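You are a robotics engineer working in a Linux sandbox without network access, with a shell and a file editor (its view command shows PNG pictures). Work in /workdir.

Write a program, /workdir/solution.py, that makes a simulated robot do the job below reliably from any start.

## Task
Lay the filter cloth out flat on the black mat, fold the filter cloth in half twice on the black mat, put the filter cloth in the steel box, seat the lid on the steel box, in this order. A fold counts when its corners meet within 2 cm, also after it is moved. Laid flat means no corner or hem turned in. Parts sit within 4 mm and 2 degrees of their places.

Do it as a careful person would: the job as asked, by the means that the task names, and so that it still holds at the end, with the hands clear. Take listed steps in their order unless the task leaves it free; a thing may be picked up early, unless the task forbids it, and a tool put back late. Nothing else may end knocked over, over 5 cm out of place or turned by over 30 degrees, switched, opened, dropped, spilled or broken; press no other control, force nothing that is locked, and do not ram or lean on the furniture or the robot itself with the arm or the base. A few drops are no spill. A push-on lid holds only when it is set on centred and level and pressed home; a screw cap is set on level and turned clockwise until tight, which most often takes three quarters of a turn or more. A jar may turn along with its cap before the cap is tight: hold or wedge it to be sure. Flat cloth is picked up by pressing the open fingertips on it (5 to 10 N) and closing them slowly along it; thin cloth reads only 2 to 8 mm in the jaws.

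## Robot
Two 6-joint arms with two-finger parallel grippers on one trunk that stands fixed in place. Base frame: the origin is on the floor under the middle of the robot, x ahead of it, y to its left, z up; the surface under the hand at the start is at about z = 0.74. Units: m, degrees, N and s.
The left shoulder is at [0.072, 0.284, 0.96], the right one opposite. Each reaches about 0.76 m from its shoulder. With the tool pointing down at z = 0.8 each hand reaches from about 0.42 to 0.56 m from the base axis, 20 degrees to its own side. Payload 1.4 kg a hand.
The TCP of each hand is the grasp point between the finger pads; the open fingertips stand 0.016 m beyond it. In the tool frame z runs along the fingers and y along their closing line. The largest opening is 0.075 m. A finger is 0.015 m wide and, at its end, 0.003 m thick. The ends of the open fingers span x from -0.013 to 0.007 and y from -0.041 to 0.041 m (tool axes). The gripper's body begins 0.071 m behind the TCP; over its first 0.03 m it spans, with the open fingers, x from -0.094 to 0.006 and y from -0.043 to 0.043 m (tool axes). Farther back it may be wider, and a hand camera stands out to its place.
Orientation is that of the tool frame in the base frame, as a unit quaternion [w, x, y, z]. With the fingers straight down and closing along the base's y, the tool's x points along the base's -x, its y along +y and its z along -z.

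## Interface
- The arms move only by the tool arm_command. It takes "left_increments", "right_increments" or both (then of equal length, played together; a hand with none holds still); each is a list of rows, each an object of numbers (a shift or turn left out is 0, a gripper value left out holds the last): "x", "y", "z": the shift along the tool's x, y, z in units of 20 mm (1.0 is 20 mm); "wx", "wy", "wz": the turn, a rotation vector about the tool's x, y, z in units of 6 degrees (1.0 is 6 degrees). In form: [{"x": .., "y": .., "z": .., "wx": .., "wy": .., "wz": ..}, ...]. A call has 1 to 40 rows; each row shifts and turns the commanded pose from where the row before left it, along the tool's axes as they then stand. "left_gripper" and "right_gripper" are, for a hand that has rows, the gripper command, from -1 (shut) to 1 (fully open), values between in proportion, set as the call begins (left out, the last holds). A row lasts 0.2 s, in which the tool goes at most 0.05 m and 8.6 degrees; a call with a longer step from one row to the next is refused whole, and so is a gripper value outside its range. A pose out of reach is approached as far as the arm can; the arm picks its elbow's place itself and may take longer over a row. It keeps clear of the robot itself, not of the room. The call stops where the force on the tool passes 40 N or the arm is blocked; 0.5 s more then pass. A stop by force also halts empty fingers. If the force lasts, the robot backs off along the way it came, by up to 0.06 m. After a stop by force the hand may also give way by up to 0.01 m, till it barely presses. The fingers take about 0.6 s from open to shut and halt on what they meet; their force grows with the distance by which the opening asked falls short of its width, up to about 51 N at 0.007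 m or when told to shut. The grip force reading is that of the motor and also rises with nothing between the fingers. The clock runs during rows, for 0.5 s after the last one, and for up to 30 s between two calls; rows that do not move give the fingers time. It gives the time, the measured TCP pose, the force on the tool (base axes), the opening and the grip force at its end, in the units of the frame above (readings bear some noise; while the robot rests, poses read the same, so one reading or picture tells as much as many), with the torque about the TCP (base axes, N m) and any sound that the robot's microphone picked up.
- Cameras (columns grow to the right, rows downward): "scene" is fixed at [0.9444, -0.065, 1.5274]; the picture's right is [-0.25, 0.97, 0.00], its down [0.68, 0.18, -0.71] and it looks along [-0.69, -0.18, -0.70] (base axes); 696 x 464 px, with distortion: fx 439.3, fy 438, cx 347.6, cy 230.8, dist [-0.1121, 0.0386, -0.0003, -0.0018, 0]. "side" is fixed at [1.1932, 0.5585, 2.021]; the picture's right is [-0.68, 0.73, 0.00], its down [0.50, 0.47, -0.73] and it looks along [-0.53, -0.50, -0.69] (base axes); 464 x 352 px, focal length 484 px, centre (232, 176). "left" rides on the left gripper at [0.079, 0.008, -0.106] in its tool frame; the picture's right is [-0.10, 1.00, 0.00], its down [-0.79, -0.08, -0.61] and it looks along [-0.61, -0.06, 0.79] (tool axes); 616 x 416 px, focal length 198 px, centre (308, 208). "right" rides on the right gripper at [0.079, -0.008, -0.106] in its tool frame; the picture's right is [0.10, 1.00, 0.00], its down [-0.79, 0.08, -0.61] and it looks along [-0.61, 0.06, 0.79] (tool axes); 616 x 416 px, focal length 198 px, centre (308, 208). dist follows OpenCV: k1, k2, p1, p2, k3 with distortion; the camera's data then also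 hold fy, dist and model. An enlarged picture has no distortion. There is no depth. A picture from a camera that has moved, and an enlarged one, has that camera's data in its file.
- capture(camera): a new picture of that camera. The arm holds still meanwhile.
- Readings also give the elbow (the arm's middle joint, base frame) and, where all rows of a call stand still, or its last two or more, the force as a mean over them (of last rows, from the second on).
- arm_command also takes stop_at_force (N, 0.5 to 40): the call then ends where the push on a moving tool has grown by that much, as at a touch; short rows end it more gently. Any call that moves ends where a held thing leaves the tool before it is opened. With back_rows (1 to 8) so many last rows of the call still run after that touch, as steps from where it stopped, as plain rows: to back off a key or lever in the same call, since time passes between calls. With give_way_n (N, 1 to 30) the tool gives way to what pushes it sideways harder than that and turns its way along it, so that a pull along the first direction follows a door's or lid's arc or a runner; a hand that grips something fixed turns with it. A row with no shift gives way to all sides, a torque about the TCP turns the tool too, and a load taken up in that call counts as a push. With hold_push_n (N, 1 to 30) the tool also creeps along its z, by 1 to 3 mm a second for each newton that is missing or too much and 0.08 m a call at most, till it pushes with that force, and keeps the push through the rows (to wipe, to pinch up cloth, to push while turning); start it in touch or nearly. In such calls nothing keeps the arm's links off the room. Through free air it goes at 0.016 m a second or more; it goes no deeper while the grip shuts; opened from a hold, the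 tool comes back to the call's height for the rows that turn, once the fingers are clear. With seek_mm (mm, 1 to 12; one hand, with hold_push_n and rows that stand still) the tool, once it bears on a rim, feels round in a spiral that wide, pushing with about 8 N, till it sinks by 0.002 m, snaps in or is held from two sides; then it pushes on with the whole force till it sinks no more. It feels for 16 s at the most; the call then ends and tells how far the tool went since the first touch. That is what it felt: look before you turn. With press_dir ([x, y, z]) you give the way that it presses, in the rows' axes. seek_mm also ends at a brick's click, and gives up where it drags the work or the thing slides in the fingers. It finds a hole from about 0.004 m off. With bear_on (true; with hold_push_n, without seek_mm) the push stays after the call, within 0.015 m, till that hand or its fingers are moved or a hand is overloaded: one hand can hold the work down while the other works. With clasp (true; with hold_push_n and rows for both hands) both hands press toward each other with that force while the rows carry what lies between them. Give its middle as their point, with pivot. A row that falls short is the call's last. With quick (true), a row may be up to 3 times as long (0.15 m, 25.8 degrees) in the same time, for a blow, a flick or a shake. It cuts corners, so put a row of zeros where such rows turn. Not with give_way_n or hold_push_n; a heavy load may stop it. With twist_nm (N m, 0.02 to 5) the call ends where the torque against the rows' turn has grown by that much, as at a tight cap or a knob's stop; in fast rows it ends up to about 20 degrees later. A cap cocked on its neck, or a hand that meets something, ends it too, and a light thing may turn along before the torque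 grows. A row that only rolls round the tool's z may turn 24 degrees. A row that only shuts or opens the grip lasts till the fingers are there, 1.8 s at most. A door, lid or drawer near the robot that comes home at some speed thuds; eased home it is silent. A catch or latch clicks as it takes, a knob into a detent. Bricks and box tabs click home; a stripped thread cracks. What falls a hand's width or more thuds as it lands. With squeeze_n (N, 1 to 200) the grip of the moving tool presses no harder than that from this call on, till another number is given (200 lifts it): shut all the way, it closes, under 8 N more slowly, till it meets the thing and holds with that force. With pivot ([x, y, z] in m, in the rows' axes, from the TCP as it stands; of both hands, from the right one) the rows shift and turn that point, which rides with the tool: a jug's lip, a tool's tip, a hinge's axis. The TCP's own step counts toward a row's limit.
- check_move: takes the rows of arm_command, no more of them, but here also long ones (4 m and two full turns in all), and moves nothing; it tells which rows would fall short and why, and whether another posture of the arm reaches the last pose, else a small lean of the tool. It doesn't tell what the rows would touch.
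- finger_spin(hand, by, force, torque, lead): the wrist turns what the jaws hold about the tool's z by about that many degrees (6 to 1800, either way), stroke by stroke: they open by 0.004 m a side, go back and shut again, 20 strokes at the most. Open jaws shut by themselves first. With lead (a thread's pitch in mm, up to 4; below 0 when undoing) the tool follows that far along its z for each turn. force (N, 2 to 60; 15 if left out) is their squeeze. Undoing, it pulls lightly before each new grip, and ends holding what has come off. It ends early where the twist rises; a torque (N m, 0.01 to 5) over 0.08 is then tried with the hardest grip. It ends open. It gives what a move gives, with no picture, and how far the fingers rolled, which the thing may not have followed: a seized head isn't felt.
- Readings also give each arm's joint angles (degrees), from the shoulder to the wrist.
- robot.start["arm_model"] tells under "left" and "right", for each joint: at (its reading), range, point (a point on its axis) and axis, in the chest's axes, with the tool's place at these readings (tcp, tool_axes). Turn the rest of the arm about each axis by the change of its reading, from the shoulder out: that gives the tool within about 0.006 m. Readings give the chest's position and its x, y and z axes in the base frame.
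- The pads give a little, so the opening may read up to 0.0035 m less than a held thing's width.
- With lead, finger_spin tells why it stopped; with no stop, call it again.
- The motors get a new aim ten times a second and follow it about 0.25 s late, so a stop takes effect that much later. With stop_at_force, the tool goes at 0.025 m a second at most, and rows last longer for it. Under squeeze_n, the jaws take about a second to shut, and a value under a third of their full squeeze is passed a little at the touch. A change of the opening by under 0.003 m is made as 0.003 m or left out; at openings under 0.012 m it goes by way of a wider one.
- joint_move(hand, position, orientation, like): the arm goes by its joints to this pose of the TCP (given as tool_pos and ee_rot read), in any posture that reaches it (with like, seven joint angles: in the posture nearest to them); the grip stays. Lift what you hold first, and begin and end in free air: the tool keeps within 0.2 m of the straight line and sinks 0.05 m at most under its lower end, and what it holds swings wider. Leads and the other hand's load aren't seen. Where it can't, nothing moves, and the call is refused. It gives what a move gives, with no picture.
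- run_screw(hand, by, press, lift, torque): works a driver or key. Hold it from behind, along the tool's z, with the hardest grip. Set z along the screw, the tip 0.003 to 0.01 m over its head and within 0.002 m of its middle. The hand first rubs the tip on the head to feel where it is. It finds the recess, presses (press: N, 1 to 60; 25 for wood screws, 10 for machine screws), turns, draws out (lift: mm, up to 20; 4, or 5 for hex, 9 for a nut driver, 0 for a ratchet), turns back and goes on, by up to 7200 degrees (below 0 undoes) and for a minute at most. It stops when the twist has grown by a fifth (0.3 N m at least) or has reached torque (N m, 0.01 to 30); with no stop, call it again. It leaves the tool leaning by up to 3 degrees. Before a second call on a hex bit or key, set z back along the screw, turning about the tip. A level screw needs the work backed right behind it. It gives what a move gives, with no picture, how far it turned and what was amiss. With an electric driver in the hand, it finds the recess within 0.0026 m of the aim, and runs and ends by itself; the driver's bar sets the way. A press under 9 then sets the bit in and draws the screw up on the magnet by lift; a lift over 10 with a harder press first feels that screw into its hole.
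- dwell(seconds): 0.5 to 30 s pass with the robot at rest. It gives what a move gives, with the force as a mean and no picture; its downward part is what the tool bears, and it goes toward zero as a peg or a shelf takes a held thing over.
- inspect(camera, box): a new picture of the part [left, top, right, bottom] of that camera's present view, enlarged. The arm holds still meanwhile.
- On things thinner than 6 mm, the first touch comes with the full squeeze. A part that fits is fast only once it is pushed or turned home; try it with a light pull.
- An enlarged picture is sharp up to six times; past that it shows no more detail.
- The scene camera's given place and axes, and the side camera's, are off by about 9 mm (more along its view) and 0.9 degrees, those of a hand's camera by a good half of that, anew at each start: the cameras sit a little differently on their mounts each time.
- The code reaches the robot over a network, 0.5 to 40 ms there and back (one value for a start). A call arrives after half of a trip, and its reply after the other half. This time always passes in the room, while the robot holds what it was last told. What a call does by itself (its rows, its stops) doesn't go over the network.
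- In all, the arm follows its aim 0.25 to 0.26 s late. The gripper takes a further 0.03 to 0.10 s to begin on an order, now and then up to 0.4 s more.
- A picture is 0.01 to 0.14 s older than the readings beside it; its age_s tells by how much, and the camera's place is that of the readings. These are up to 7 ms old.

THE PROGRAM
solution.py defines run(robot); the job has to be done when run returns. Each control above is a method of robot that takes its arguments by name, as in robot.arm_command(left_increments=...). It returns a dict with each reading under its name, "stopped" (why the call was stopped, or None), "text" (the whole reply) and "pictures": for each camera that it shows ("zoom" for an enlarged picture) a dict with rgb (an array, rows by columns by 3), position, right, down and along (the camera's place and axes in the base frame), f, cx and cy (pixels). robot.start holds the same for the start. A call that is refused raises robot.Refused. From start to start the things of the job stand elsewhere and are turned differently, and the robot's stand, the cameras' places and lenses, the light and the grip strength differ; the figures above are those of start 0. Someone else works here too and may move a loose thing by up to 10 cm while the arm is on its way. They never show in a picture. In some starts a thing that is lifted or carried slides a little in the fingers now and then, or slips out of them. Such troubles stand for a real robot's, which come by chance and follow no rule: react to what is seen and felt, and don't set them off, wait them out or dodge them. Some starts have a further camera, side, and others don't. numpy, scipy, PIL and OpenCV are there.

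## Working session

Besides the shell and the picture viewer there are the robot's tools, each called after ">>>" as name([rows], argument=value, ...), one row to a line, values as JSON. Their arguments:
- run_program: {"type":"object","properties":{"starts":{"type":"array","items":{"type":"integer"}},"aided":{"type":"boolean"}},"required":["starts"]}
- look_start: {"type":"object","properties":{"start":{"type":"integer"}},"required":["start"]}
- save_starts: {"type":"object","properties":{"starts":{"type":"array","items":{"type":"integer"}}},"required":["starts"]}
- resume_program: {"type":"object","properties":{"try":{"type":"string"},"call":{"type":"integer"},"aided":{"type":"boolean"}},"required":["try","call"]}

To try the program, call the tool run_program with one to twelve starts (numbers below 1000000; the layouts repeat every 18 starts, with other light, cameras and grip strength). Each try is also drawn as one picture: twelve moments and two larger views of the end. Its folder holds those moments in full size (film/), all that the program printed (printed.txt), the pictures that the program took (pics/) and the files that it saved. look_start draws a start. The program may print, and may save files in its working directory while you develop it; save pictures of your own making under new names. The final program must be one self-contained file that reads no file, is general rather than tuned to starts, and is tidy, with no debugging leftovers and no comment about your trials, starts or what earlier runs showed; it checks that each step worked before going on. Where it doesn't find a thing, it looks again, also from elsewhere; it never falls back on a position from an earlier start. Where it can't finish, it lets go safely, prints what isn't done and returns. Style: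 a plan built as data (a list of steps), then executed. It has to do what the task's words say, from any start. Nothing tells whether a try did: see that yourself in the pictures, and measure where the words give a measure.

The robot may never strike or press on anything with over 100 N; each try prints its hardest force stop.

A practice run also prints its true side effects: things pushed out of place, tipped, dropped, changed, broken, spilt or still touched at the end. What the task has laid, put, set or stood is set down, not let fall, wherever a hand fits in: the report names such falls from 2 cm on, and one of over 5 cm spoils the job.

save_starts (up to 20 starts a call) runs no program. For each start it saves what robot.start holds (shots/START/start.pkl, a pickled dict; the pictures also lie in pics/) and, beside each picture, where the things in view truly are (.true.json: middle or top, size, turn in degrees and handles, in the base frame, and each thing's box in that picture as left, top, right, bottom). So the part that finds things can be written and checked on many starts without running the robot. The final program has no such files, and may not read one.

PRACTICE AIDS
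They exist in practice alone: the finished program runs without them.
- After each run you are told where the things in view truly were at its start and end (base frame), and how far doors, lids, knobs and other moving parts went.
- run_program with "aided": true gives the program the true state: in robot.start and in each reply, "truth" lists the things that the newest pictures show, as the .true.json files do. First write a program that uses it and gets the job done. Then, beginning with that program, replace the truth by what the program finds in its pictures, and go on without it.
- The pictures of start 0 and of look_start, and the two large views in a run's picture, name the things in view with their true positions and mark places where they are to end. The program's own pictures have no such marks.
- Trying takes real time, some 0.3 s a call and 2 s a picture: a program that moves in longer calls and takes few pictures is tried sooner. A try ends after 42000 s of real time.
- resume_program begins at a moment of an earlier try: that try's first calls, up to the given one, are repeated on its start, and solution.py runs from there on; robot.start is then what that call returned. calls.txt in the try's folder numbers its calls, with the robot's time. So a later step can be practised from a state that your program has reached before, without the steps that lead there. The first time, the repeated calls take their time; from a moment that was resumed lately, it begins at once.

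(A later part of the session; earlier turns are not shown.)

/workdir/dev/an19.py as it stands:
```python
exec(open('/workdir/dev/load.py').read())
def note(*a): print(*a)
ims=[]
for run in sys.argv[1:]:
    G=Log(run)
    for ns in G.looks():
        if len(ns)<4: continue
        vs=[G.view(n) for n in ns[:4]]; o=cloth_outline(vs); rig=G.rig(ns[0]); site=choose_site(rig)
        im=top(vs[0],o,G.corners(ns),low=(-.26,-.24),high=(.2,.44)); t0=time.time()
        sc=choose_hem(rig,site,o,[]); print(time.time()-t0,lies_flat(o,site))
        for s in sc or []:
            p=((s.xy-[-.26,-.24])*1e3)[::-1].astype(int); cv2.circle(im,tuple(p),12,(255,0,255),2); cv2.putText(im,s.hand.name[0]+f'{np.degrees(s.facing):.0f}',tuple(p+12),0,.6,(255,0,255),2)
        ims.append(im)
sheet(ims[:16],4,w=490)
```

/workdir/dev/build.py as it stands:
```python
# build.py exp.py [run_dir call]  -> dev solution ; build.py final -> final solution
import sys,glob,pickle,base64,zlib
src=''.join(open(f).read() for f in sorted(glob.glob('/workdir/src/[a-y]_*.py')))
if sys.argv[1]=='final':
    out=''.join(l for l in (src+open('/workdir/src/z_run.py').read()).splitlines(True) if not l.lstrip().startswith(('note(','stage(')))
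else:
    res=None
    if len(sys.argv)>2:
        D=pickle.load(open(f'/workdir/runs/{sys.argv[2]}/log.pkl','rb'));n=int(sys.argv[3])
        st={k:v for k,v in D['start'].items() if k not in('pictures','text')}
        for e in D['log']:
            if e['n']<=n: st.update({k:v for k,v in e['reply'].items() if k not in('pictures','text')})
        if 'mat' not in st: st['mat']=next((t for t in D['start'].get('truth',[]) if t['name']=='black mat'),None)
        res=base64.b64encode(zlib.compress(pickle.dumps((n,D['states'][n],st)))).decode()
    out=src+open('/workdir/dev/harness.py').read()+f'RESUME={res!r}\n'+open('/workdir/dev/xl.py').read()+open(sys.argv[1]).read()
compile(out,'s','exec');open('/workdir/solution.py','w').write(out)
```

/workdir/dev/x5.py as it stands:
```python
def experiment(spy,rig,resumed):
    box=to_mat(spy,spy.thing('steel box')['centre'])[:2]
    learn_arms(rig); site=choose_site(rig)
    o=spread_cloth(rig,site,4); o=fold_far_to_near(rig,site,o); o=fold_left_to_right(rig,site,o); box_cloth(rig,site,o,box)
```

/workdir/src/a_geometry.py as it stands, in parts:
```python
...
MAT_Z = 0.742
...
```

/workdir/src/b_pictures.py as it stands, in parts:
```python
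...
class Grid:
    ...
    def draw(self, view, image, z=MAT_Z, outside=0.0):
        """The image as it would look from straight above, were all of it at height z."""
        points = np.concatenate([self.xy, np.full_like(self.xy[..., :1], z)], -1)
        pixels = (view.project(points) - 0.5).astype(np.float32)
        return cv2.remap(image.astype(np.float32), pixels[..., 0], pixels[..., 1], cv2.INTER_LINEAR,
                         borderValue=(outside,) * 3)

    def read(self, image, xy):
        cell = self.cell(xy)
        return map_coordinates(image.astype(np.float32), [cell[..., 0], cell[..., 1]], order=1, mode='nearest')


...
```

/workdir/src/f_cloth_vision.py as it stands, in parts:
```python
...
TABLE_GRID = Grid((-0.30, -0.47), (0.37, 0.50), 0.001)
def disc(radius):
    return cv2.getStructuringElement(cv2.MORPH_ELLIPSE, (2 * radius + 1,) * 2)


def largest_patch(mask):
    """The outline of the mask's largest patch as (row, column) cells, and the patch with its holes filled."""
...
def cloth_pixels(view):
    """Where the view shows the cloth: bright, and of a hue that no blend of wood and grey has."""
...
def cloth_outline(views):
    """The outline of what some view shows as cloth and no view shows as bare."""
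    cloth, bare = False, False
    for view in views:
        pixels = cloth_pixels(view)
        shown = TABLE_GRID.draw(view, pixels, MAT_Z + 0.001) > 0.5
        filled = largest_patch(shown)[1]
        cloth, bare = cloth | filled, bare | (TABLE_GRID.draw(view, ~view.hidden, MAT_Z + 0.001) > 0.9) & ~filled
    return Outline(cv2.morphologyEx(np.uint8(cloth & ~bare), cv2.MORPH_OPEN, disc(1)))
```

View /workdir/dev/t.png

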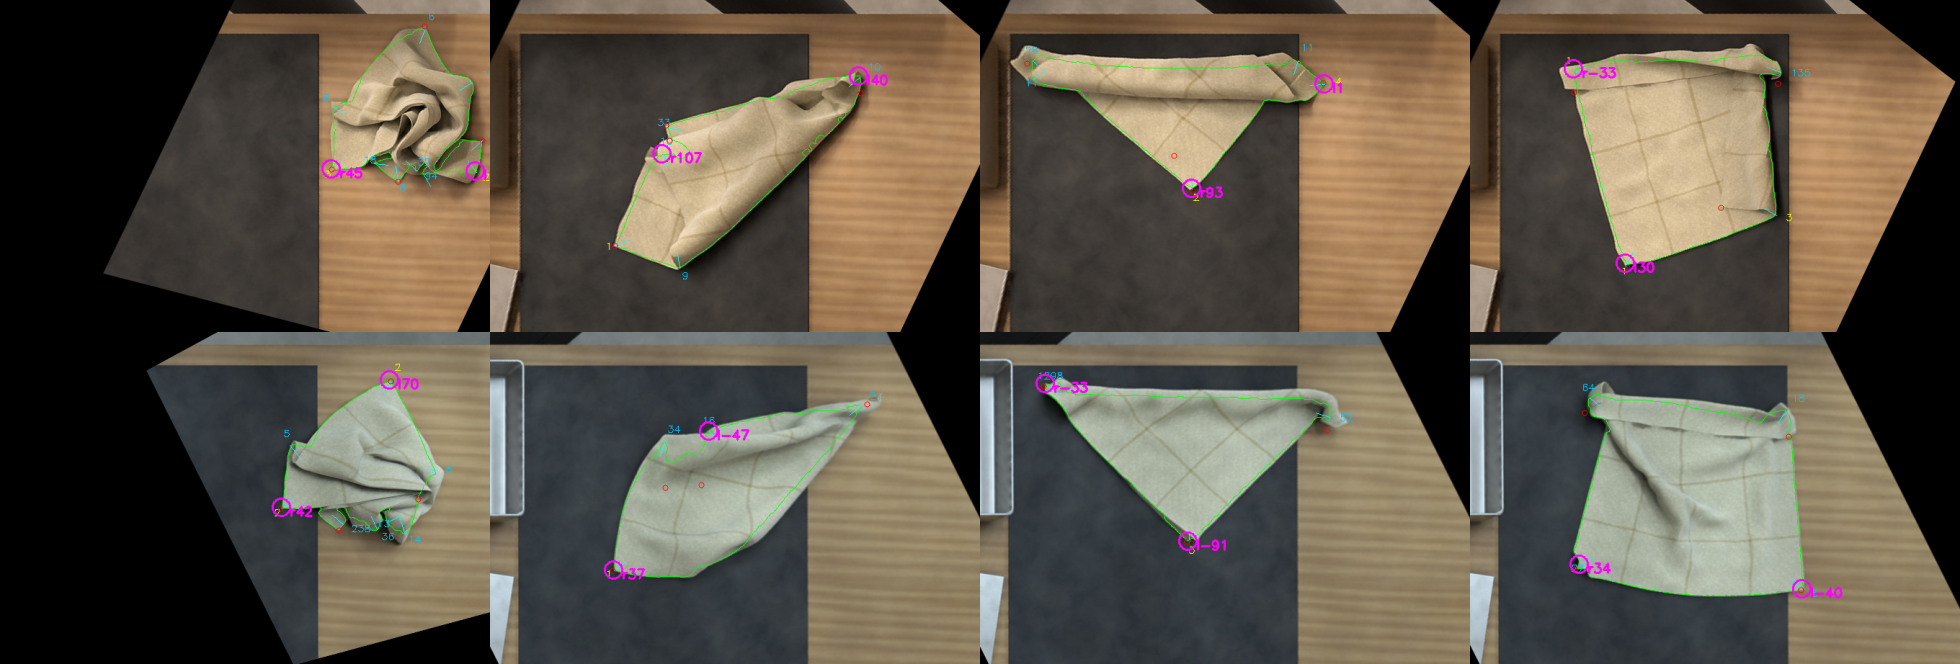

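```bash
cd /workdir; python3 - <<'E'
s=open('src/f_cloth_vision.py').read()
s=s.replace("""        pixels = cloth_pixels(view)
        shown = TABLE_GRID.draw(view, pixels, MAT_Z + 0.001) > 0.5
        filled = largest_patch(shown)[1]
""","""        shown = np.uint8(TABLE_GRID.draw(view, cloth_pixels(view), MAT_Z + 0.001) > 0.5)
        filled = largest_patch(cv2.morphologyEx(shown, cv2.MORPH_CLOSE, disc(9)))[1]
""")
open('src/f_cloth_vision.py','w').write(s)
E
python3 dev/build.py dev/x5.py; python3 dev/an19.py 007_start7 007_start5 | grep -c hem
```

```text
8
```

>>> run_program(starts=[1,2,3,4,6,8,9,11,12,13,16,17], aided=true)

```text
start 1: the program ran to its end; ended at 168 s after 137 calls; force stops 0; side effects: none; picture: runs/008_start1/film.png
truly, at the start (base frame, m): filter cloth middle [0.336, 0.196, 0.759], its own corners [[0.384, 0.274, 0.742], [0.355, 0.116, 0.743], [0.354, 0.059, 0.743], [0.232, 0.208, 0.741]], 28% lying open; black mat top [0.43, -0.07, 0.742], turned -90.0 degrees; cloth box top [0.33, -0.387, 0.744], turned -90.0 degrees; steel lid middle [0.659, -0.388, 0.757], turned -176.0 degrees; steel box middle [0.33, -0.387, 0.765], turned -90.0 degrees
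truly, at the end (base frame, m): filter cloth middle [0.42, -0.025, 0.745], its own corners [[0.28, -0.167, 0.763], [0.568, -0.177, 0.753], [0.57, 0.138, 0.749], [0.3, 0.112, 0.756]], 92% lying open; black mat top [0.43, -0.07, 0.742], turned -90.0 degrees; cloth box top [0.33, -0.387, 0.744], turned -90.0 degrees; steel lid middle [0.659, -0.388, 0.757], turned -176.0 degrees; steel box middle [0.33, -0.387, 0.765], turned -90.0 degrees
n.py", line 1336, in experiment
    o=spread_cloth(rig,site,4); o=fold_far_to_near(rig,site,o); o=fold_left_to_right(rig,site,o); box_cloth(rig,site,o,box)
  File "solution.py", line 1167, in spread_cloth
    raise Failed('the cloth does not lie flat')
<run_path>.Failed: the cloth does not lie flat

start 2: the program ran to its end; ended at 181 s after 144 calls; force stops 0; side effects: none; picture: runs/008_start2/film.png
truly, at the start (base frame, m): filter cloth middle [0.433, 0.255, 0.755], its own corners [[0.466, 0.332, 0.743], [0.505, 0.214, 0.741], [0.466, 0.142, 0.741], [0.308, 0.277, 0.741]], 27% lying open; black mat top [0.53, -0.07, 0.742], turned -90.0 degrees; cloth box top [0.43, -0.387, 0.744], turned -90.0 degrees; steel lid middle [0.683, -0.403, 0.757], turned -106.0 degrees; steel box middle [0.43, -0.387, 0.765], turned -90.0 degrees
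truly, at the end (base frame, m): filter cloth middle [0.462, -0.036, 0.745], its own corners [[0.346, 0.108, 0.766], [0.338, -0.168, 0.761], [0.612, -0.2, 0.743], [0.613, 0.118, 0.753]], 91% lying open; black mat top [0.53, -0.07, 0.742], turned -90.0 degrees; cloth box top [0.43, -0.387, 0.744], turned -90.0 degrees; steel lid middle [0.683, -0.403, 0.757], turned -106.0 degrees; steel box middle [0.43, -0.387, 0.765], turned -90.0 degrees
n.py", line 1336, in experiment
    o=spread_cloth(rig,site,4); o=fold_far_to_near(rig,site,o); o=fold_left_to_right(rig,site,o); box_cloth(rig,site,o,box)
  File "solution.py", line 1167, in spread_cloth
    raise Failed('the cloth does not lie flat')
<run_path>.Failed: the cloth does not lie flat

start 3: the program ran to its end; ended at 133 s after 105 calls; force stops 0; side effects: none; picture: runs/008_start3/film.png
truly, at the start (base frame, m): filter cloth middle [0.426, 0.22, 0.758], its own corners [[0.47, 0.3, 0.743], [0.491, 0.154, 0.742], [0.448, 0.093, 0.743], [0.374, 0.223, 0.744]], 27% lying open; black mat top [0.53, -0.07, 0.742], turned -90.0 degrees; cloth box top [0.43, -0.387, 0.744], turned -90.0 degrees; steel lid middle [0.705, -0.352, 0.758], turned -28.0 degrees; steel box middle [0.43, -0.387, 0.765], turned -90.0 degrees
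truly, at the end (base frame, m): filter cloth middle [0.373, -0.092, 0.75], its own corners [[0.3, -0.143, 0.762], [0.335, -0.191, 0.743], [0.283, -0.113, 0.749], [0.335, -0.129, 0.745]], 27% lying open; black mat top [0.53, -0.07, 0.742], turned -90.0 degrees; cloth box top [0.43, -0.387, 0.744], turned -90.0 degrees; steel lid middle [0.705, -0.352, 0.758], turned -28.0 degrees; steel box middle [0.43, -0.387, 0.765], turned -90.0 degrees
ox_cloth(rig,site,o,box)
                                                                                                  ~~~~~~~~~^^^^^^^^^^^^^^^^
  File "solution.py", line 1221, in box_cloth
    raise Failed('the folded cloth cannot be taken')
<run_path>.Failed: the folded cloth cannot be taken

start 4: the program ran to its end; ended at 100 s after 93 calls; force stops 0; side effects: none; picture: runs/008_start4/film.png
truly, at the start (base frame, m): filter cloth middle [0.426, 0.224, 0.759], its own corners [[0.469, 0.3, 0.742], [0.477, 0.153, 0.749], [0.457, 0.109, 0.743], [0.357, 0.251, 0.741]], 27% lying open; black mat top [0.53, -0.07, 0.742], turned -90.0 degrees; cloth box top [0.43, -0.387, 0.744], turned -90.0 degrees; steel lid middle [0.706, -0.343, 0.758], turned 3.0 degrees; steel box middle [0.43, -0.387, 0.765], turned -90.0 degrees
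truly, at the end (base frame, m): filter cloth middle [0.428, -0.084, 0.745], its own corners [[0.513, -0.283, 0.741], [0.622, 0.002, 0.744], [0.328, 0.124, 0.746], [0.413, -0.171, 0.744]], 79% lying open; black mat top [0.53, -0.07, 0.742], turned -90.0 degrees; cloth box top [0.43, -0.387, 0.744], turned -90.0 degrees; steel lid middle [0.706, -0.343, 0.758], turned 3.0 degrees; steel box middle [0.43, -0.387, 0.765], turned -90.0 degrees
n.py", line 1336, in experiment
    o=spread_cloth(rig,site,4); o=fold_far_to_near(rig,site,o); o=fold_left_to_right(rig,site,o); box_cloth(rig,site,o,box)
  File "solution.py", line 1167, in spread_cloth
    raise Failed('the cloth does not lie flat')
<run_path>.Failed: the cloth does not lie flat

start 6: the program ran to its end; ended at 152 s after 123 calls; force stops 0; side effects: none; picture: runs/008_start6/film.png
truly, at the start (base frame, m): filter cloth middle [0.353, 0.289, 0.758], its own corners [[0.412, 0.364, 0.743], [0.411, 0.233, 0.743], [0.376, 0.162, 0.743], [0.263, 0.355, 0.741]], 29% lying open; black mat top [0.43, 0.03, 0.742], turned -90.0 degrees; cloth box top [0.33, -0.287, 0.744], turned -90.0 degrees; steel lid middle [0.618, -0.231, 0.758], turned -104.0 degrees; steel box middle [0.33, -0.287, 0.765], turned -90.0 degrees
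truly, at the end (base frame, m): filter cloth middle [0.464, 0.074, 0.747], its own corners [[0.327, -0.091, 0.743], [0.599, -0.076, 0.753], [0.581, 0.241, 0.743], [0.369, 0.171, 0.745]], 85% lying open; black mat top [0.43, 0.03, 0.742], turned -90.0 degrees; cloth box top [0.33, -0.287, 0.744], turned -90.0 degrees; steel lid middle [0.618, -0.231, 0.758], turned -104.0 degrees; steel box middle [0.33, -0.287, 0.765], turned -90.0 degrees
 = f(**k); s.n += 1; s.t = r.get('time_s', s.t)
           ~~~~~~~~~~~~^^
Refused: row 7 steps farther than a row can; nothing moved

start 8: the program ran to its end; ended at 72 s after 77 calls; force stops 0; side effects: none; picture: runs/008_start8/film.png
truly, at the start (base frame, m): filter cloth middle [0.433, 0.312, 0.757], its own corners [[0.473, 0.395, 0.742], [0.509, 0.26, 0.744], [0.479, 0.2, 0.743], [0.339, 0.329, 0.741]], 28% lying open; black mat top [0.48, 0.03, 0.742], turned -90.0 degrees; cloth box top [0.38, -0.287, 0.744], turned -90.0 degrees; steel lid middle [0.678, -0.251, 0.758], turned -132.0 degrees; steel box middle [0.38, -0.287, 0.765], turned -90.0 degrees
truly, at the end (base frame, m): filter cloth middle [0.423, 0.09, 0.747], its own corners [[0.527, -0.101, 0.743], [0.413, 0.008, 0.751], [0.28, 0.278, 0.76], [0.444, 0.014, 0.747]], 37% lying open; black mat top [0.48, 0.03, 0.742], turned -90.0 degrees; cloth box top [0.38, -0.287, 0.744], turned -90.0 degrees; steel lid middle [0.678, -0.251, 0.758], turned -132.0 degrees; steel box middle [0.38, -0.287, 0.765], turned -90.0 degrees
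n.py", line 1336, in experiment
    o=spread_cloth(rig,site,4); o=fold_far_to_near(rig,site,o); o=fold_left_to_right(rig,site,o); box_cloth(rig,site,o,box)
  File "solution.py", line 1167, in spread_cloth
    raise Failed('the cloth does not lie flat')
<run_path>.Failed: the cloth does not lie flat

start 9: the program ran to its end; ended at 190 s after 158 calls; force stops 0; side effects: none; picture: runs/008_start9/film.png
truly, at the start (base frame, m): filter cloth middle [0.445, 0.262, 0.756], its own corners [[0.444, 0.374, 0.742], [0.499, 0.254, 0.782], [0.543, 0.158, 0.743], [0.38, 0.189, 0.743]], 33% lying open; black mat top [0.53, 0.03, 0.742], turned -90.0 degrees; cloth box top [0.43, -0.287, 0.744], turned -90.0 degrees; steel lid middle [0.73, -0.211, 0.758], turned -68.0 degrees; steel box middle [0.43, -0.287, 0.765], turned -90.0 degrees
truly, at the end (base frame, m): filter cloth middle [0.497, 0.081, 0.753], its own corners [[0.577, -0.102, 0.747], [0.435, 0.073, 0.743], [0.402, 0.261, 0.742], [0.545, 0.031, 0.743]], 44% lying open; black mat top [0.53, 0.03, 0.742], turned -90.0 degrees; cloth box top [0.43, -0.287, 0.744], turned -90.0 degrees; steel lid middle [0.73, -0.211, 0.758], turned -68.0 degrees; steel box middle [0.43, -0.287, 0.765], turned -90.0 degrees
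n.py", line 1336, in experiment
    o=spread_cloth(rig,site,4); o=fold_far_to_near(rig,site,o); o=fold_left_to_right(rig,site,o); box_cloth(rig,site,o,box)
  File "solution.py", line 1167, in spread_cloth
    raise Failed('the cloth does not lie flat')
<run_path>.Failed: the cloth does not lie flat

start 11: the program ran to its end; ended at 119 s after 108 calls; force stops 0; side effects: none; picture: runs/008_start11/film.png
truly, at the start (base frame, m): filter cloth middle [0.369, 0.231, 0.762], its own corners [[0.409, 0.295, 0.741], [0.392, 0.155, 0.743], [0.39, 0.112, 0.743], [0.322, 0.284, 0.741]], 23% lying open; black mat top [0.43, -0.02, 0.742], turned -90.0 degrees; cloth box top [0.33, -0.337, 0.744], turned -90.0 degrees; steel lid middle [0.581, -0.254, 0.758], turned -78.0 degrees; steel box middle [0.33, -0.337, 0.765], turned -90.0 degrees
truly, at the end (base frame, m): filter cloth middle [0.416, 0.031, 0.744], its own corners [[0.275, -0.14, 0.753], [0.585, -0.107, 0.752], [0.538, 0.205, 0.741], [0.277, 0.149, 0.754]], 95% lying open; black mat top [0.43, -0.02, 0.742], turned -90.0 degrees; cloth box top [0.33, -0.337, 0.744], turned -90.0 degrees; steel lid middle [0.581, -0.254, 0.758], turned -78.0 degrees; steel box middle [0.33, -0.337, 0.765], turned -90.0 degrees
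n.py", line 1336, in experiment
    o=spread_cloth(rig,site,4); o=fold_far_to_near(rig,site,o); o=fold_left_to_right(rig,site,o); box_cloth(rig,site,o,box)
  File "solution.py", line 1167, in spread_cloth
    raise Failed('the cloth does not lie flat')
<run_path>.Failed: the cloth does not lie flat

start 12: the program ran to its end; ended at 165 s after 137 calls; force stops 0; side effects: none; picture: runs/008_start12/film.png
truly, at the start (base frame, m): filter cloth middle [0.421, 0.213, 0.758], its own corners [[0.411, 0.322, 0.744], [0.511, 0.198, 0.753], [0.506, 0.154, 0.751], [0.361, 0.16, 0.743]], 28% lying open; black mat top [0.48, -0.02, 0.742], turned -90.0 degrees; cloth box top [0.38, -0.337, 0.744], turned -90.0 degrees; steel lid middle [0.667, -0.355, 0.757], turned -13.0 degrees; steel box middle [0.38, -0.337, 0.765], turned -90.0 degrees
truly, at the end (base frame, m): filter cloth middle [0.422, 0.023, 0.744], its own corners [[0.318, -0.129, 0.763], [0.583, -0.125, 0.743], [0.571, 0.192, 0.741], [0.314, 0.164, 0.748]], 88% lying open; black mat top [0.48, -0.02, 0.742], turned -90.0 degrees; cloth box top [0.38, -0.337, 0.744], turned -90.0 degrees; steel lid middle [0.667, -0.355, 0.757], turned -13.0 degrees; steel box middle [0.38, -0.337, 0.765], turned -90.0 degrees
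n.py", line 1336, in experiment
    o=spread_cloth(rig,site,4); o=fold_far_to_near(rig,site,o); o=fold_left_to_right(rig,site,o); box_cloth(rig,site,o,box)
  File "solution.py", line 1167, in spread_cloth
    raise Failed('the cloth does not lie flat')
<run_path>.Failed: the cloth does not lie flat

start 13: the program ran to its end; ended at 137 s after 116 calls; force stops 0; side effects: none; picture: runs/008_start13/film.png
truly, at the start (base frame, m): filter cloth middle [0.429, 0.252, 0.758], its own corners [[0.464, 0.34, 0.743], [0.502, 0.197, 0.741], [0.467, 0.133, 0.743], [0.354, 0.272, 0.741]], 25% lying open; black mat top [0.48, -0.02, 0.742], turned -90.0 degrees; cloth box top [0.38, -0.337, 0.744], turned -90.0 degrees; steel lid middle [0.643, -0.302, 0.758], turned -8.0 degrees; steel box middle [0.38, -0.337, 0.765], turned -90.0 degrees
truly, at the end (base frame, m): filter cloth middle [0.539, 0.037, 0.753], its own corners [[0.517, 0.054, 0.745], [0.537, -0.069, 0.753], [0.599, -0.127, 0.744], [0.619, 0.169, 0.743]], 40% lying open; black mat top [0.48, -0.02, 0.742], turned -90.0 degrees; cloth box top [0.38, -0.337, 0.744], turned -90.0 degrees; steel lid middle [0.643, -0.302, 0.758], turned -8.0 degrees; steel box middle [0.38, -0.337, 0.765], turned -90.0 degrees
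 = f(**k); s.n += 1; s.t = r.get('time_s', s.t)
           ~~~~~~~~~~~~^^
Refused: row 1 steps farther than a row can; nothing moved

start 16: the program ran to its end; ended at 71 s after 54 calls; force stops 0; side effects: none; picture: runs/008_start16/film.png
truly, at the start (base frame, m): filter cloth middle [0.434, 0.249, 0.758], its own corners [[0.468, 0.357, 0.743], [0.511, 0.201, 0.761], [0.49, 0.14, 0.741], [0.357, 0.204, 0.741]], 29% lying open; black mat top [0.53, -0.07, 0.742], turned -90.0 degrees; cloth box top [0.43, -0.387, 0.744], turned -90.0 degrees; steel lid middle [0.686, -0.363, 0.758], turned -103.0 degrees; steel box middle [0.43, -0.387, 0.765], turned -90.0 degrees
truly, at the end (base frame, m): filter cloth middle [0.683, -0.021, 0.755], its own corners [[0.618, -0.013, 0.749], [0.641, -0.15, 0.743], [0.667, -0.159, 0.743], [0.723, 0.075, 0.743]], 27% lying open; black mat top [0.53, -0.07, 0.742], turned -90.0 degrees; cloth box top [0.43, -0.387, 0.744], turned -90.0 degrees; steel lid middle [0.686, -0.363, 0.758], turned -103.0 degrees
 = f(**k); s.n += 1; s.t = r.get('time_s', s.t)
           ~~~~~~~~~~~~^^
Refused: row 1 steps farther than a row can; nothing moved

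start 17: the program ran to its end; ended at 168 s after 138 calls; force stops 0; side effects: none; picture: runs/008_start17/film.png
truly, at the start (base frame, m): filter cloth middle [0.399, 0.304, 0.757], its own corners [[0.391, 0.382, 0.743], [0.477, 0.292, 0.741], [0.479, 0.201, 0.743], [0.255, 0.291, 0.741]], 29% lying open; black mat top [0.48, 0.03, 0.742], turned -90.0 degrees; cloth box top [0.38, -0.287, 0.744], turned -90.0 degrees; steel lid middle [0.642, -0.254, 0.758], turned -76.0 degrees; steel box middle [0.38, -0.287, 0.765], turned -90.0 degrees
truly, at the end (base frame, m): filter cloth middle [0.427, 0.064, 0.744], its own corners [[0.592, 0.22, 0.743], [0.578, -0.088, 0.744], [0.292, -0.087, 0.761], [0.288, 0.206, 0.756]], 97% lying open; black mat top [0.48, 0.03, 0.742], turned -90.0 degrees; cloth box top [0.38, -0.287, 0.744], turned -90.0 degrees; steel lid middle [0.642, -0.254, 0.758], turned -76.0 degrees; steel box middle [0.38, -0.287, 0.765], turned -90.0 degrees
n.py", line 1336, in experiment
    o=spread_cloth(rig,site,4); o=fold_far_to_near(rig,site,o); o=fold_left_to_right(rig,site,o); box_cloth(rig,site,o,box)
  File "solution.py", line 1167, in spread_cloth
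    raise Failed('the cloth does not lie flat')
<run_path>.Failed: the cloth does not lie flat
```

```bash
cd /workdir; ls; ls runs; wc -l src/* dev/*.py
```

```text
dev
pics
runs
shots
solution.py
src
start0
002_start3
003_start14
003_start3
003_start7
004_start3
004_start5
005_start15
005_start16
005_start2
005_start5
005_start6
005_start8
006_start1
006_start10
006_start17
006_start3
006_start5
006_start7
007_start5
007_start7
008_start1
008_start11
008_start12
008_start13
008_start16
008_start17
008_start2
008_start3
008_start4
008_start6
008_start8
008_start9
   110 src/a_geometry.py
   173 src/b_pictures.py
   167 src/c_survey.py
   236 src/d_motion.py
    53 src/e_setup.py
   129 src/f_cloth_vision.py
   144 src/g_cloth_hands.py
   223 src/h_cloth_steps.py
    22 dev/an1.py
    15 dev/an10.py
    16 dev/an11.py
    23 dev/an12.py
    11 dev/an13.py
    17 dev/an14.py
    10 dev/an15.py
     8 dev/an16.py
    27 dev/an17.py
    11 dev/an18.py
    14 dev/an19.py
    11 dev/an2.py
    14 dev/an3.py
    56 dev/an4.py
    47 dev/an5.py
    27 dev/an6.py
    43 dev/an7.py
    20 dev/an8.py
     6 dev/an9.py
    21 dev/base0.py
    16 dev/build.py
    14 dev/fake.py
    69 dev/harness.py
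    33 dev/kin.py
    56 dev/load.py
    15 dev/mont.py
    11 dev/tile.py
    16 dev/tk.py
    20 dev/tk2.py
    15 dev/vis0.py
    31 dev/x1.py
    47 dev/x2.py
    21 dev/x3.py
    58 dev/x4.py
     4 dev/x5.py
    27 dev/xl.py
  2107 total
```

```bash
cd /workdir; cat src/a_geometry.py src/d_motion.py
```

```text
"""Spread a filter cloth on the mat, fold it twice, box it and seat the lid.

Lengths are in metres and angles in radians. Places are held in the mat frame:
the origin is on the floor under the mat's middle, x points to the wall, y to the left.
"""
from itertools import permutations

import cv2
import numpy as np
from scipy.ndimage import gaussian_filter1d, map_coordinates, minimum_filter1d
from scipy.optimize import least_squares
from scipy.spatial.transform import Rotation

rad = np.radians
norm = np.linalg.norm

MAT_Z = 0.742
MAT_HALF = np.array([0.215, 0.200])
TABLE_SIDES = np.array([0.364, 0.455, 0.245, 0.465])
SIDE_NORMALS = np.array([[1., 0, 0], [0, 1, 0], [-1, 0, 0], [0, -1, 0]])
UP = np.array([0., 0, 1])


class Failed(Exception):
    """A step cannot be finished."""


# ---------------------------------------------------------------- geometry

def turn(vector):
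    return cv2.Rodrigues(np.asarray(vector, float))[0]


def turn_vector(matrix):
    return Rotation.from_matrix(matrix).as_rotvec()


def about_z(angle):
    return turn([0, 0, angle])


def unit(vector):
    vector = np.asarray(vector, float)
    return vector / np.maximum(norm(vector, axis=-1, keepdims=True), 1e-12)


def heading(vector):
    return np.arctan2(vector[1], vector[0])


def direction(angle):
    return np.array([np.cos(angle), np.sin(angle)])


def left_of(vector):
    return np.stack([-vector[..., 1], vector[..., 0]], -1)


def wrap(angle, period=2 * np.pi):
    return (angle + period / 2) % period - period / 2


def at(xy, height=0.0):
    """The point at this height over the mat's surface."""
    return np.array([xy[0], xy[1], MAT_Z + height])


# ---------------------------------------------------------------- arm kinematics

SHOULDER_OFFSET, UPPER_ARM, FOREARM, FOREARM_BEND, WRIST_LINK = 0.02, 0.264, 0.25224, rad(13.76), 0.074
WRIST_TO_TCP = np.array([0.044, 0, 0.1663])
TCP_TO_TIP = np.array([-0.001, 0, 0.0185])
FINGERS_DOWN = np.diag([-1., 1, -1])
JOINT_LOW = rad([-140, -80, 26, -84, -80, -113])
JOINT_HIGH = rad([140, 112, 168, 84, 80, 113])
STICTION = rad([0.4, 1.3, 1.15, 1.25, 0.85, 0.85])


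def chain(q):
    """Elbow, wrist pitch joint, wrist centre, TCP and tool axes, from the arm's foot."""
    swing = about_z(q[0])
    elbow = np.array([SHOULDER_OFFSET + UPPER_ARM * np.sin(q[1]), 0, UPPER_ARM * np.cos(q[1])])
    slope = q[1] + q[2] - FOREARM_BEND
    joint = elbow + FOREARM * np.array([np.sin(slope), 0, np.cos(slope)])
    pitch = swing @ turn([0, q[1] + q[2] + q[3] - np.pi, 0])
    axes = pitch @ turn([q[4], 0, 0]) @ about_z(q[5]) @ FINGERS_DOWN
    wrist = swing @ joint - WRIST_LINK * pitch[:, 2]
    return swing @ elbow, swing @ joint, wrist, wrist + axes @ WRIST_TO_TCP, axes


def solve_chain(tcp, axes):
    """Joint angles for a TCP pose; the elbow angle goes negative where it is too far."""
    wrist = tcp - axes @ WRIST_TO_TCP
    swing = heading(wrist)
    local = about_z(-swing) @ axes @ FINGERS_DOWN
    pitch = np.arctan2(local[0, 2], local[2, 2])
    side = -np.arcsin(np.clip(local[1, 2], -1, 1))
    roll = np.arctan2(local[1, 0], local[1, 1])
    out = np.hypot(*wrist[:2]) + WRIST_LINK * np.sin(pitch) - SHOULDER_OFFSET
    high = wrist[2] + WRIST_LINK * np.cos(pitch)
    cosine = (out ** 2 + high ** 2 - UPPER_ARM ** 2 - FOREARM ** 2) / (2 * UPPER_ARM * FOREARM)
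    bend = np.arccos(np.clip(cosine, -1, 1))
    lift = np.arctan2(out, high) - np.arctan2(FOREARM * np.sin(bend), UPPER_ARM + FOREARM * np.cos(bend))
    elbow = bend + FOREARM_BEND - max(cosine - 1, 0)
    return np.array([swing, lift, elbow, pitch + np.pi - lift - elbow, side, roll])


def joint_room(q):
    """The smallest distance of any joint from the end of its working range."""
    return min((q - JOINT_LOW).min(), (JOINT_HIGH - q).min())


# ---------------------------------------------------------------- motion

JOINT_SIGNS = {'left': np.array([-1, 1, 1, 1, 1, 1]), 'right': np.array([1, 1, 1, 1, -1, -1])}
JOINT_STIFFNESS = np.array([80., 80, 80, 10, 10, 10])
OPEN = 0.075
ROW_TIME = 0.2
GRIPPER_BALLS = np.array([[-0.044, 0, -0.12, 0.04], [-0.066, 0, -0.085, 0.045], [-0.022, 0, -0.085, 0.045],
                          [0.04, 0, -0.105, 0.014], [0.085, 0, -0.112, 0.021], [-0.02, 0, -0.045, 0.032],
                          [-0.008, 0, -0.015, 0.02], [-0.003, 0, 0.005, 0.012]])
PLATE = np.array([[-0.12, -0.41, 0.84], [0.15, 0.41, 0.90]])


def grip_axes(facing, tilt=0.0, tilt_heading=None):
    """Tool axes with the camera looking along facing, and the fingers tilted toward tilt_heading."""
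    toward = facing if tilt_heading is None else tilt_heading
    return turn(-tilt * np.r_[left_of(direction(toward)), 0]) @ about_z(facing) @ FINGERS_DOWN


def within_range(q):
    return np.clip(q, JOINT_LOW - rad(3), JOINT_HIGH + rad(3))


def gap_between(balls, others):
    return (norm(balls[:, None, :3] - others[:, :3], axis=2) - balls[:, 3:] - others[:, 3]).min()


def tip_jacobian(q):
    def tip(angles):
        tcp, axes = chain(angles)[3:]
        return tcp + axes @ TCP_TO_TIP
    return np.array([(tip(q + 1e-4 * e) - tip(q)) / 1e-4 for e in np.eye(6)]).T


class Hand:
    """One arm, addressed by the true pose of the point between its fingertips."""

    def __init__(self, name, survey, start):
        self.name, self.survey = name, survey
        self.read(start)
        self.aim = self.q.copy()
        self.goal = self.q.copy()
        self.load = np.zeros(6)
        self.opening = OPEN

    def read(self, reply):
        angles = np.array(reply[self.name + '_joint angles'])[[0, 1, 3, 4, 5, 6]]
        self.q = rad(angles - [0, 0, 0, 0, 90, 0]) * JOINT_SIGNS[self.name]
        self.width = reply[self.name + '_grip_width']
        self.force = self.survey.stand()[1] @ reply[self.name + '_wrist_force']

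    @property
    def foot(self):
        return self.survey.foot_pose(self.name)[0]

    def pose(self, q=None):
        tcp, axes = self.survey.tool_pose(self.name, self.q if q is None else q)
        return tcp + axes @ TCP_TO_TIP, axes

    @property
    def tip(self):
        return self.pose()[0]

    def joints(self, tip, axes):
        return self.survey.joints_for(self.name, tip - axes @ TCP_TO_TIP, axes)

    def outward(self, xy):
        return heading(np.asarray(xy)[:2] - self.foot[:2])

    def balls(self, q=None):
        """Balls (x, y, z, radius) that cover the arm; the last eight are the hand."""
        q = (self.q if q is None else q) + self.survey.x[self.survey.part[self.name]][:6]
        elbow, joint, wrist, tcp, axes = chain(q)
        motor = wrist + 0.055 * np.cross(about_z(q[0])[:, 1], unit(joint - wrist))
        centres = np.vstack([np.linspace(0 * elbow, elbow, 6), np.linspace(elbow, joint, 6), wrist, motor,
                             tcp + GRIPPER_BALLS[:, :3] @ axes.T])
        foot, lean = self.survey.foot_pose(self.name)
        return np.c_[foot + centres @ lean.T, np.r_[np.full(14, 0.042), GRIPPER_BALLS[:, 3]]]

    def bearing(self, force):
        """The joint offsets with which the fingertips exert this force."""
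        return tip_jacobian(self.q).T @ (self.survey.stand()[1].T @ force) / JOINT_STIFFNESS

    def aims_along(self, path, load):
        """Joint aims that make the sticking joints follow the path."""
        lead = np.clip(self.aim - self.q - self.load, -1.5 * STICTION, 1.5 * STICTION)
        wanted, last, aims = lead.copy(), self.q, []
        for k, q in enumerate(path):
            step = q - last
            moves = np.abs(step) > rad(0.1)
            wanted = np.where(moves, np.sign(step) * STICTION, wanted)
            wanted = np.where(np.abs(load) > 0.5 * STICTION, np.sign(load) * STICTION, wanted)
            last = np.where(moves, q, last)
            lead = lead + np.clip(wanted - lead, -rad(1.4), rad(1.4))
            share = min((k + 1) / max(len(path) - 1, 1), 1)
            aims.append(q + lead + self.load + share * (load - self.load))
        return aims

    def row(self, before, after):
        (tcp, axes), (next_tcp, next_axes) = chain(before)[3:], chain(after)[3:]
        numbers = np.r_[axes.T @ (next_tcp - tcp) / 0.02, turn_vector(axes.T @ next_axes) / rad(6)]
        return dict(zip(('x', 'y', 'z', 'wx', 'wy', 'wz'), numbers.tolist()))


def row_length(row):
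    """The row's share of the longest step allowed."""
    return max(norm([row['x'], row['y'], row['z']]) * 0.02 / 0.049, norm([row['wx'], row['wy'], row['wz']]) * 6 / 8.4)


class Rig:
    """Both arms and all cameras."""

    def __init__(self, robot, survey):
        self.robot, self.survey = robot, survey
        self.left, self.right = self.hands = [Hand(name, survey, robot.start) for name in HANDS]

    def other(self, hand):
        return self.right if hand is self.left else self.left

    def plate_gap(self, balls):
        """How far these balls stay from the plate that carries the shoulders."""
        shift, swing = self.survey.stand()
        centres = (balls[:, :3] - shift) @ swing
        return (norm(centres - np.clip(centres, *PLATE), axis=1) - balls[:, 3]).min()

    def hidden(self, view):
        """Where the robot may stand between the camera and the table."""
        mask = np.uint8(~view.clear_of_gripper())
        shift, swing = self.survey.stand()
        plate = np.array([[x, y, z] for x in np.linspace(*PLATE[:, 0], 3) for y in np.linspace(*PLATE[:, 1], 9)
                          for z in PLATE[:, 2]]) @ swing.T + shift
        plate = plate[(plate - view.place) @ view.axes[:, 2] > 0.05]
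        if len(plate):
            cv2.fillConvexPoly(mask, cv2.convexHull(np.int32(view.project(plate))), 1)
        for hand in self.hands:
            for ball in hand.balls()[:0 if hand.name == view.camera else None]:
                depth = (ball[:3] - view.place) @ view.axes[:, 2]
                if depth > 0.1:
                    radius = (ball[3] + 0.022) * view.focal[0] * norm(ball[:3] - view.place) / depth ** 2
                    cv2.circle(mask, tuple(int(n) for n in view.project(ball[:3])), int(radius), 1, -1)
        return mask > 0

    def command(self, **arguments):
        reply = self.robot.arm_command(**arguments)
        for hand in self.hands:
            hand.read(reply)
        return reply

    def play(self, paths, openings=None, loads=None, **options):
        """Run joint paths of equal length; False if the robot stopped short of their end."""
        aims = {hand: [hand.aim] + hand.aims_along(list(path) + [path[-1]], (loads or {}).get(hand, np.zeros(6)))
                for hand, path in paths.items()}
        steps = []
        for k in range(1, len(next(iter(aims.values())))):
            parts = int(np.ceil(1.02 * max(row_length(hand.row(*aim[k - 1:k + 1])) for hand, aim in aims.items())))
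            steps += [{hand: aim[k - 1] + share * (aim[k] - aim[k - 1]) for hand, aim in aims.items()}
                      for share in np.linspace(0, 1, max(parts, 1) + 1)[1:]]
        for hand, path in paths.items():
            hand.goal, hand.load = path[-1], (loads or {}).get(hand, np.zeros(6))
        for first in range(0, len(steps), 40):
            arguments, chunk = dict(options), steps[first:first + 40]
            for hand in paths:
                line = [hand.aim] + [step[hand] for step in chunk]
                arguments[hand.name + '_increments'] = [hand.row(a, b) for a, b in zip(line, line[1:])]
                hand.aim = line[-1]
                if first == 0 and hand in (openings or {}):
                    hand.opening = openings[hand]
                    arguments[hand.name + '_gripper'] = float(2 * hand.opening / OPEN - 1)
            if self.command(**arguments)['stopped']:
                for hand in paths:
                    hand.aim, hand.goal, hand.load = hand.q.copy(), hand.q.copy(), np.zeros(6)
                return False
        return True

    def line(self, routes, speed=0.2, rows=1, **extras):
        """Lead the fingertips along straight lines through lists of poses, the hands in step."""
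        paths = {hand: [] for hand in routes}
        stops = {hand: [(hand.tip, hand.q)] + [(tip, within_range(hand.joints(tip, axes))) for tip, axes in route]
                 for hand, route in routes.items()}
        for k in range(len(next(iter(routes.values())))):
            legs = {hand: stop[k] + stop[k + 1] for hand, stop in stops.items()}
            count = max(max(norm(end - tip) / (speed * ROW_TIME), np.abs(end_q - q).max() / rad(12))
                        for tip, q, end, end_q in legs.values())
            for share in np.linspace(0, 1, max(int(np.ceil(count)), rows) + 1)[1:]:
                for hand, (tip, q, end, end_q) in legs.items():
                    axes = hand.pose(q + share * (end_q - q))[1]
                    paths[hand].append(within_range(hand.joints(tip + share * (end - tip), axes)))
        return self.play(paths, **extras)

    def swing(self, goals, **extras):
        """Go to the poses by the shortest way of the joints."""
        ends = {hand: np.clip(hand.joints(*pose), JOINT_LOW, JOINT_HIGH) for hand, pose in goals.items()}
        count = max(row_length(hand.row(hand.q + 0.45 * (q - hand.q), hand.q + 0.55 * (q - hand.q))) * 10
                    for hand, q in ends.items())
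        count = int(np.ceil(1.15 * count)) + 1
        return self.play({hand: np.linspace(hand.q, q, count + 1)[1:] for hand, q in ends.items()}, **extras)

    def settle(self, hands, within=0.003, tries=2):
        """Nudge the joints until the fingertips rest where they were last sent."""
        for _ in range(tries):
            astray = [hand for hand in hands if norm(hand.tip - hand.pose(hand.goal)[0]) > within]
            if astray:
                self.play({hand: [hand.goal] for hand in astray})

    def grip(self, openings, rows=2, **options):
        """Set the fingers' openings while the arms keep their aim."""
        arguments = dict(options)
        for hand, opening in openings.items():
            hand.opening = opening
            arguments[hand.name + '_increments'] = [{}] * rows
            arguments[hand.name + '_gripper'] = float(2 * opening / OPEN - 1)
        return self.command(**arguments)

    def look(self, camera):
        """A new picture; that of a hand camera is fitted to the mat."""
        view = self.survey.view(camera, self.robot.capture(camera=camera)['pictures'][camera])
        view.registered = camera not in HANDS or self.survey.register(view)
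        view.hidden = self.hidden(view)
        return view

    def zoom(self, view, points, margin=0.0):
        """An enlarged picture, from where the view was taken, of the part round these points."""
        spots = np.array([point + margin * np.array([x, y, 0]) for point in points for x in (-1, 1) for y in (-1, 1)])
        pixels, size = view.project(spots), np.array(view.rgb.shape[1::-1])
        span = size * np.clip((np.ptp(pixels, axis=0) / size).max(), 1 / 6, 1)
        corner = np.clip((pixels.min(0) + pixels.max(0) - span) / 2, 0, size - span)
        box = [int(n) for n in np.r_[corner, corner + span]]
        close = self.survey.view(view.camera, self.robot.inspect(camera=view.camera, box=box)['pictures']['zoom'])
        close.place, close.axes = view.place, view.axes
        close.hidden = self.hidden(close)
        return close

    def fixed_views(self, points, margin=0.0):
        """Enlarged pictures of these points from the cameras that stand in the room."""
        return [self.zoom(self.survey.view(*start), points, margin) for start in self.survey.fixed.items()]
```

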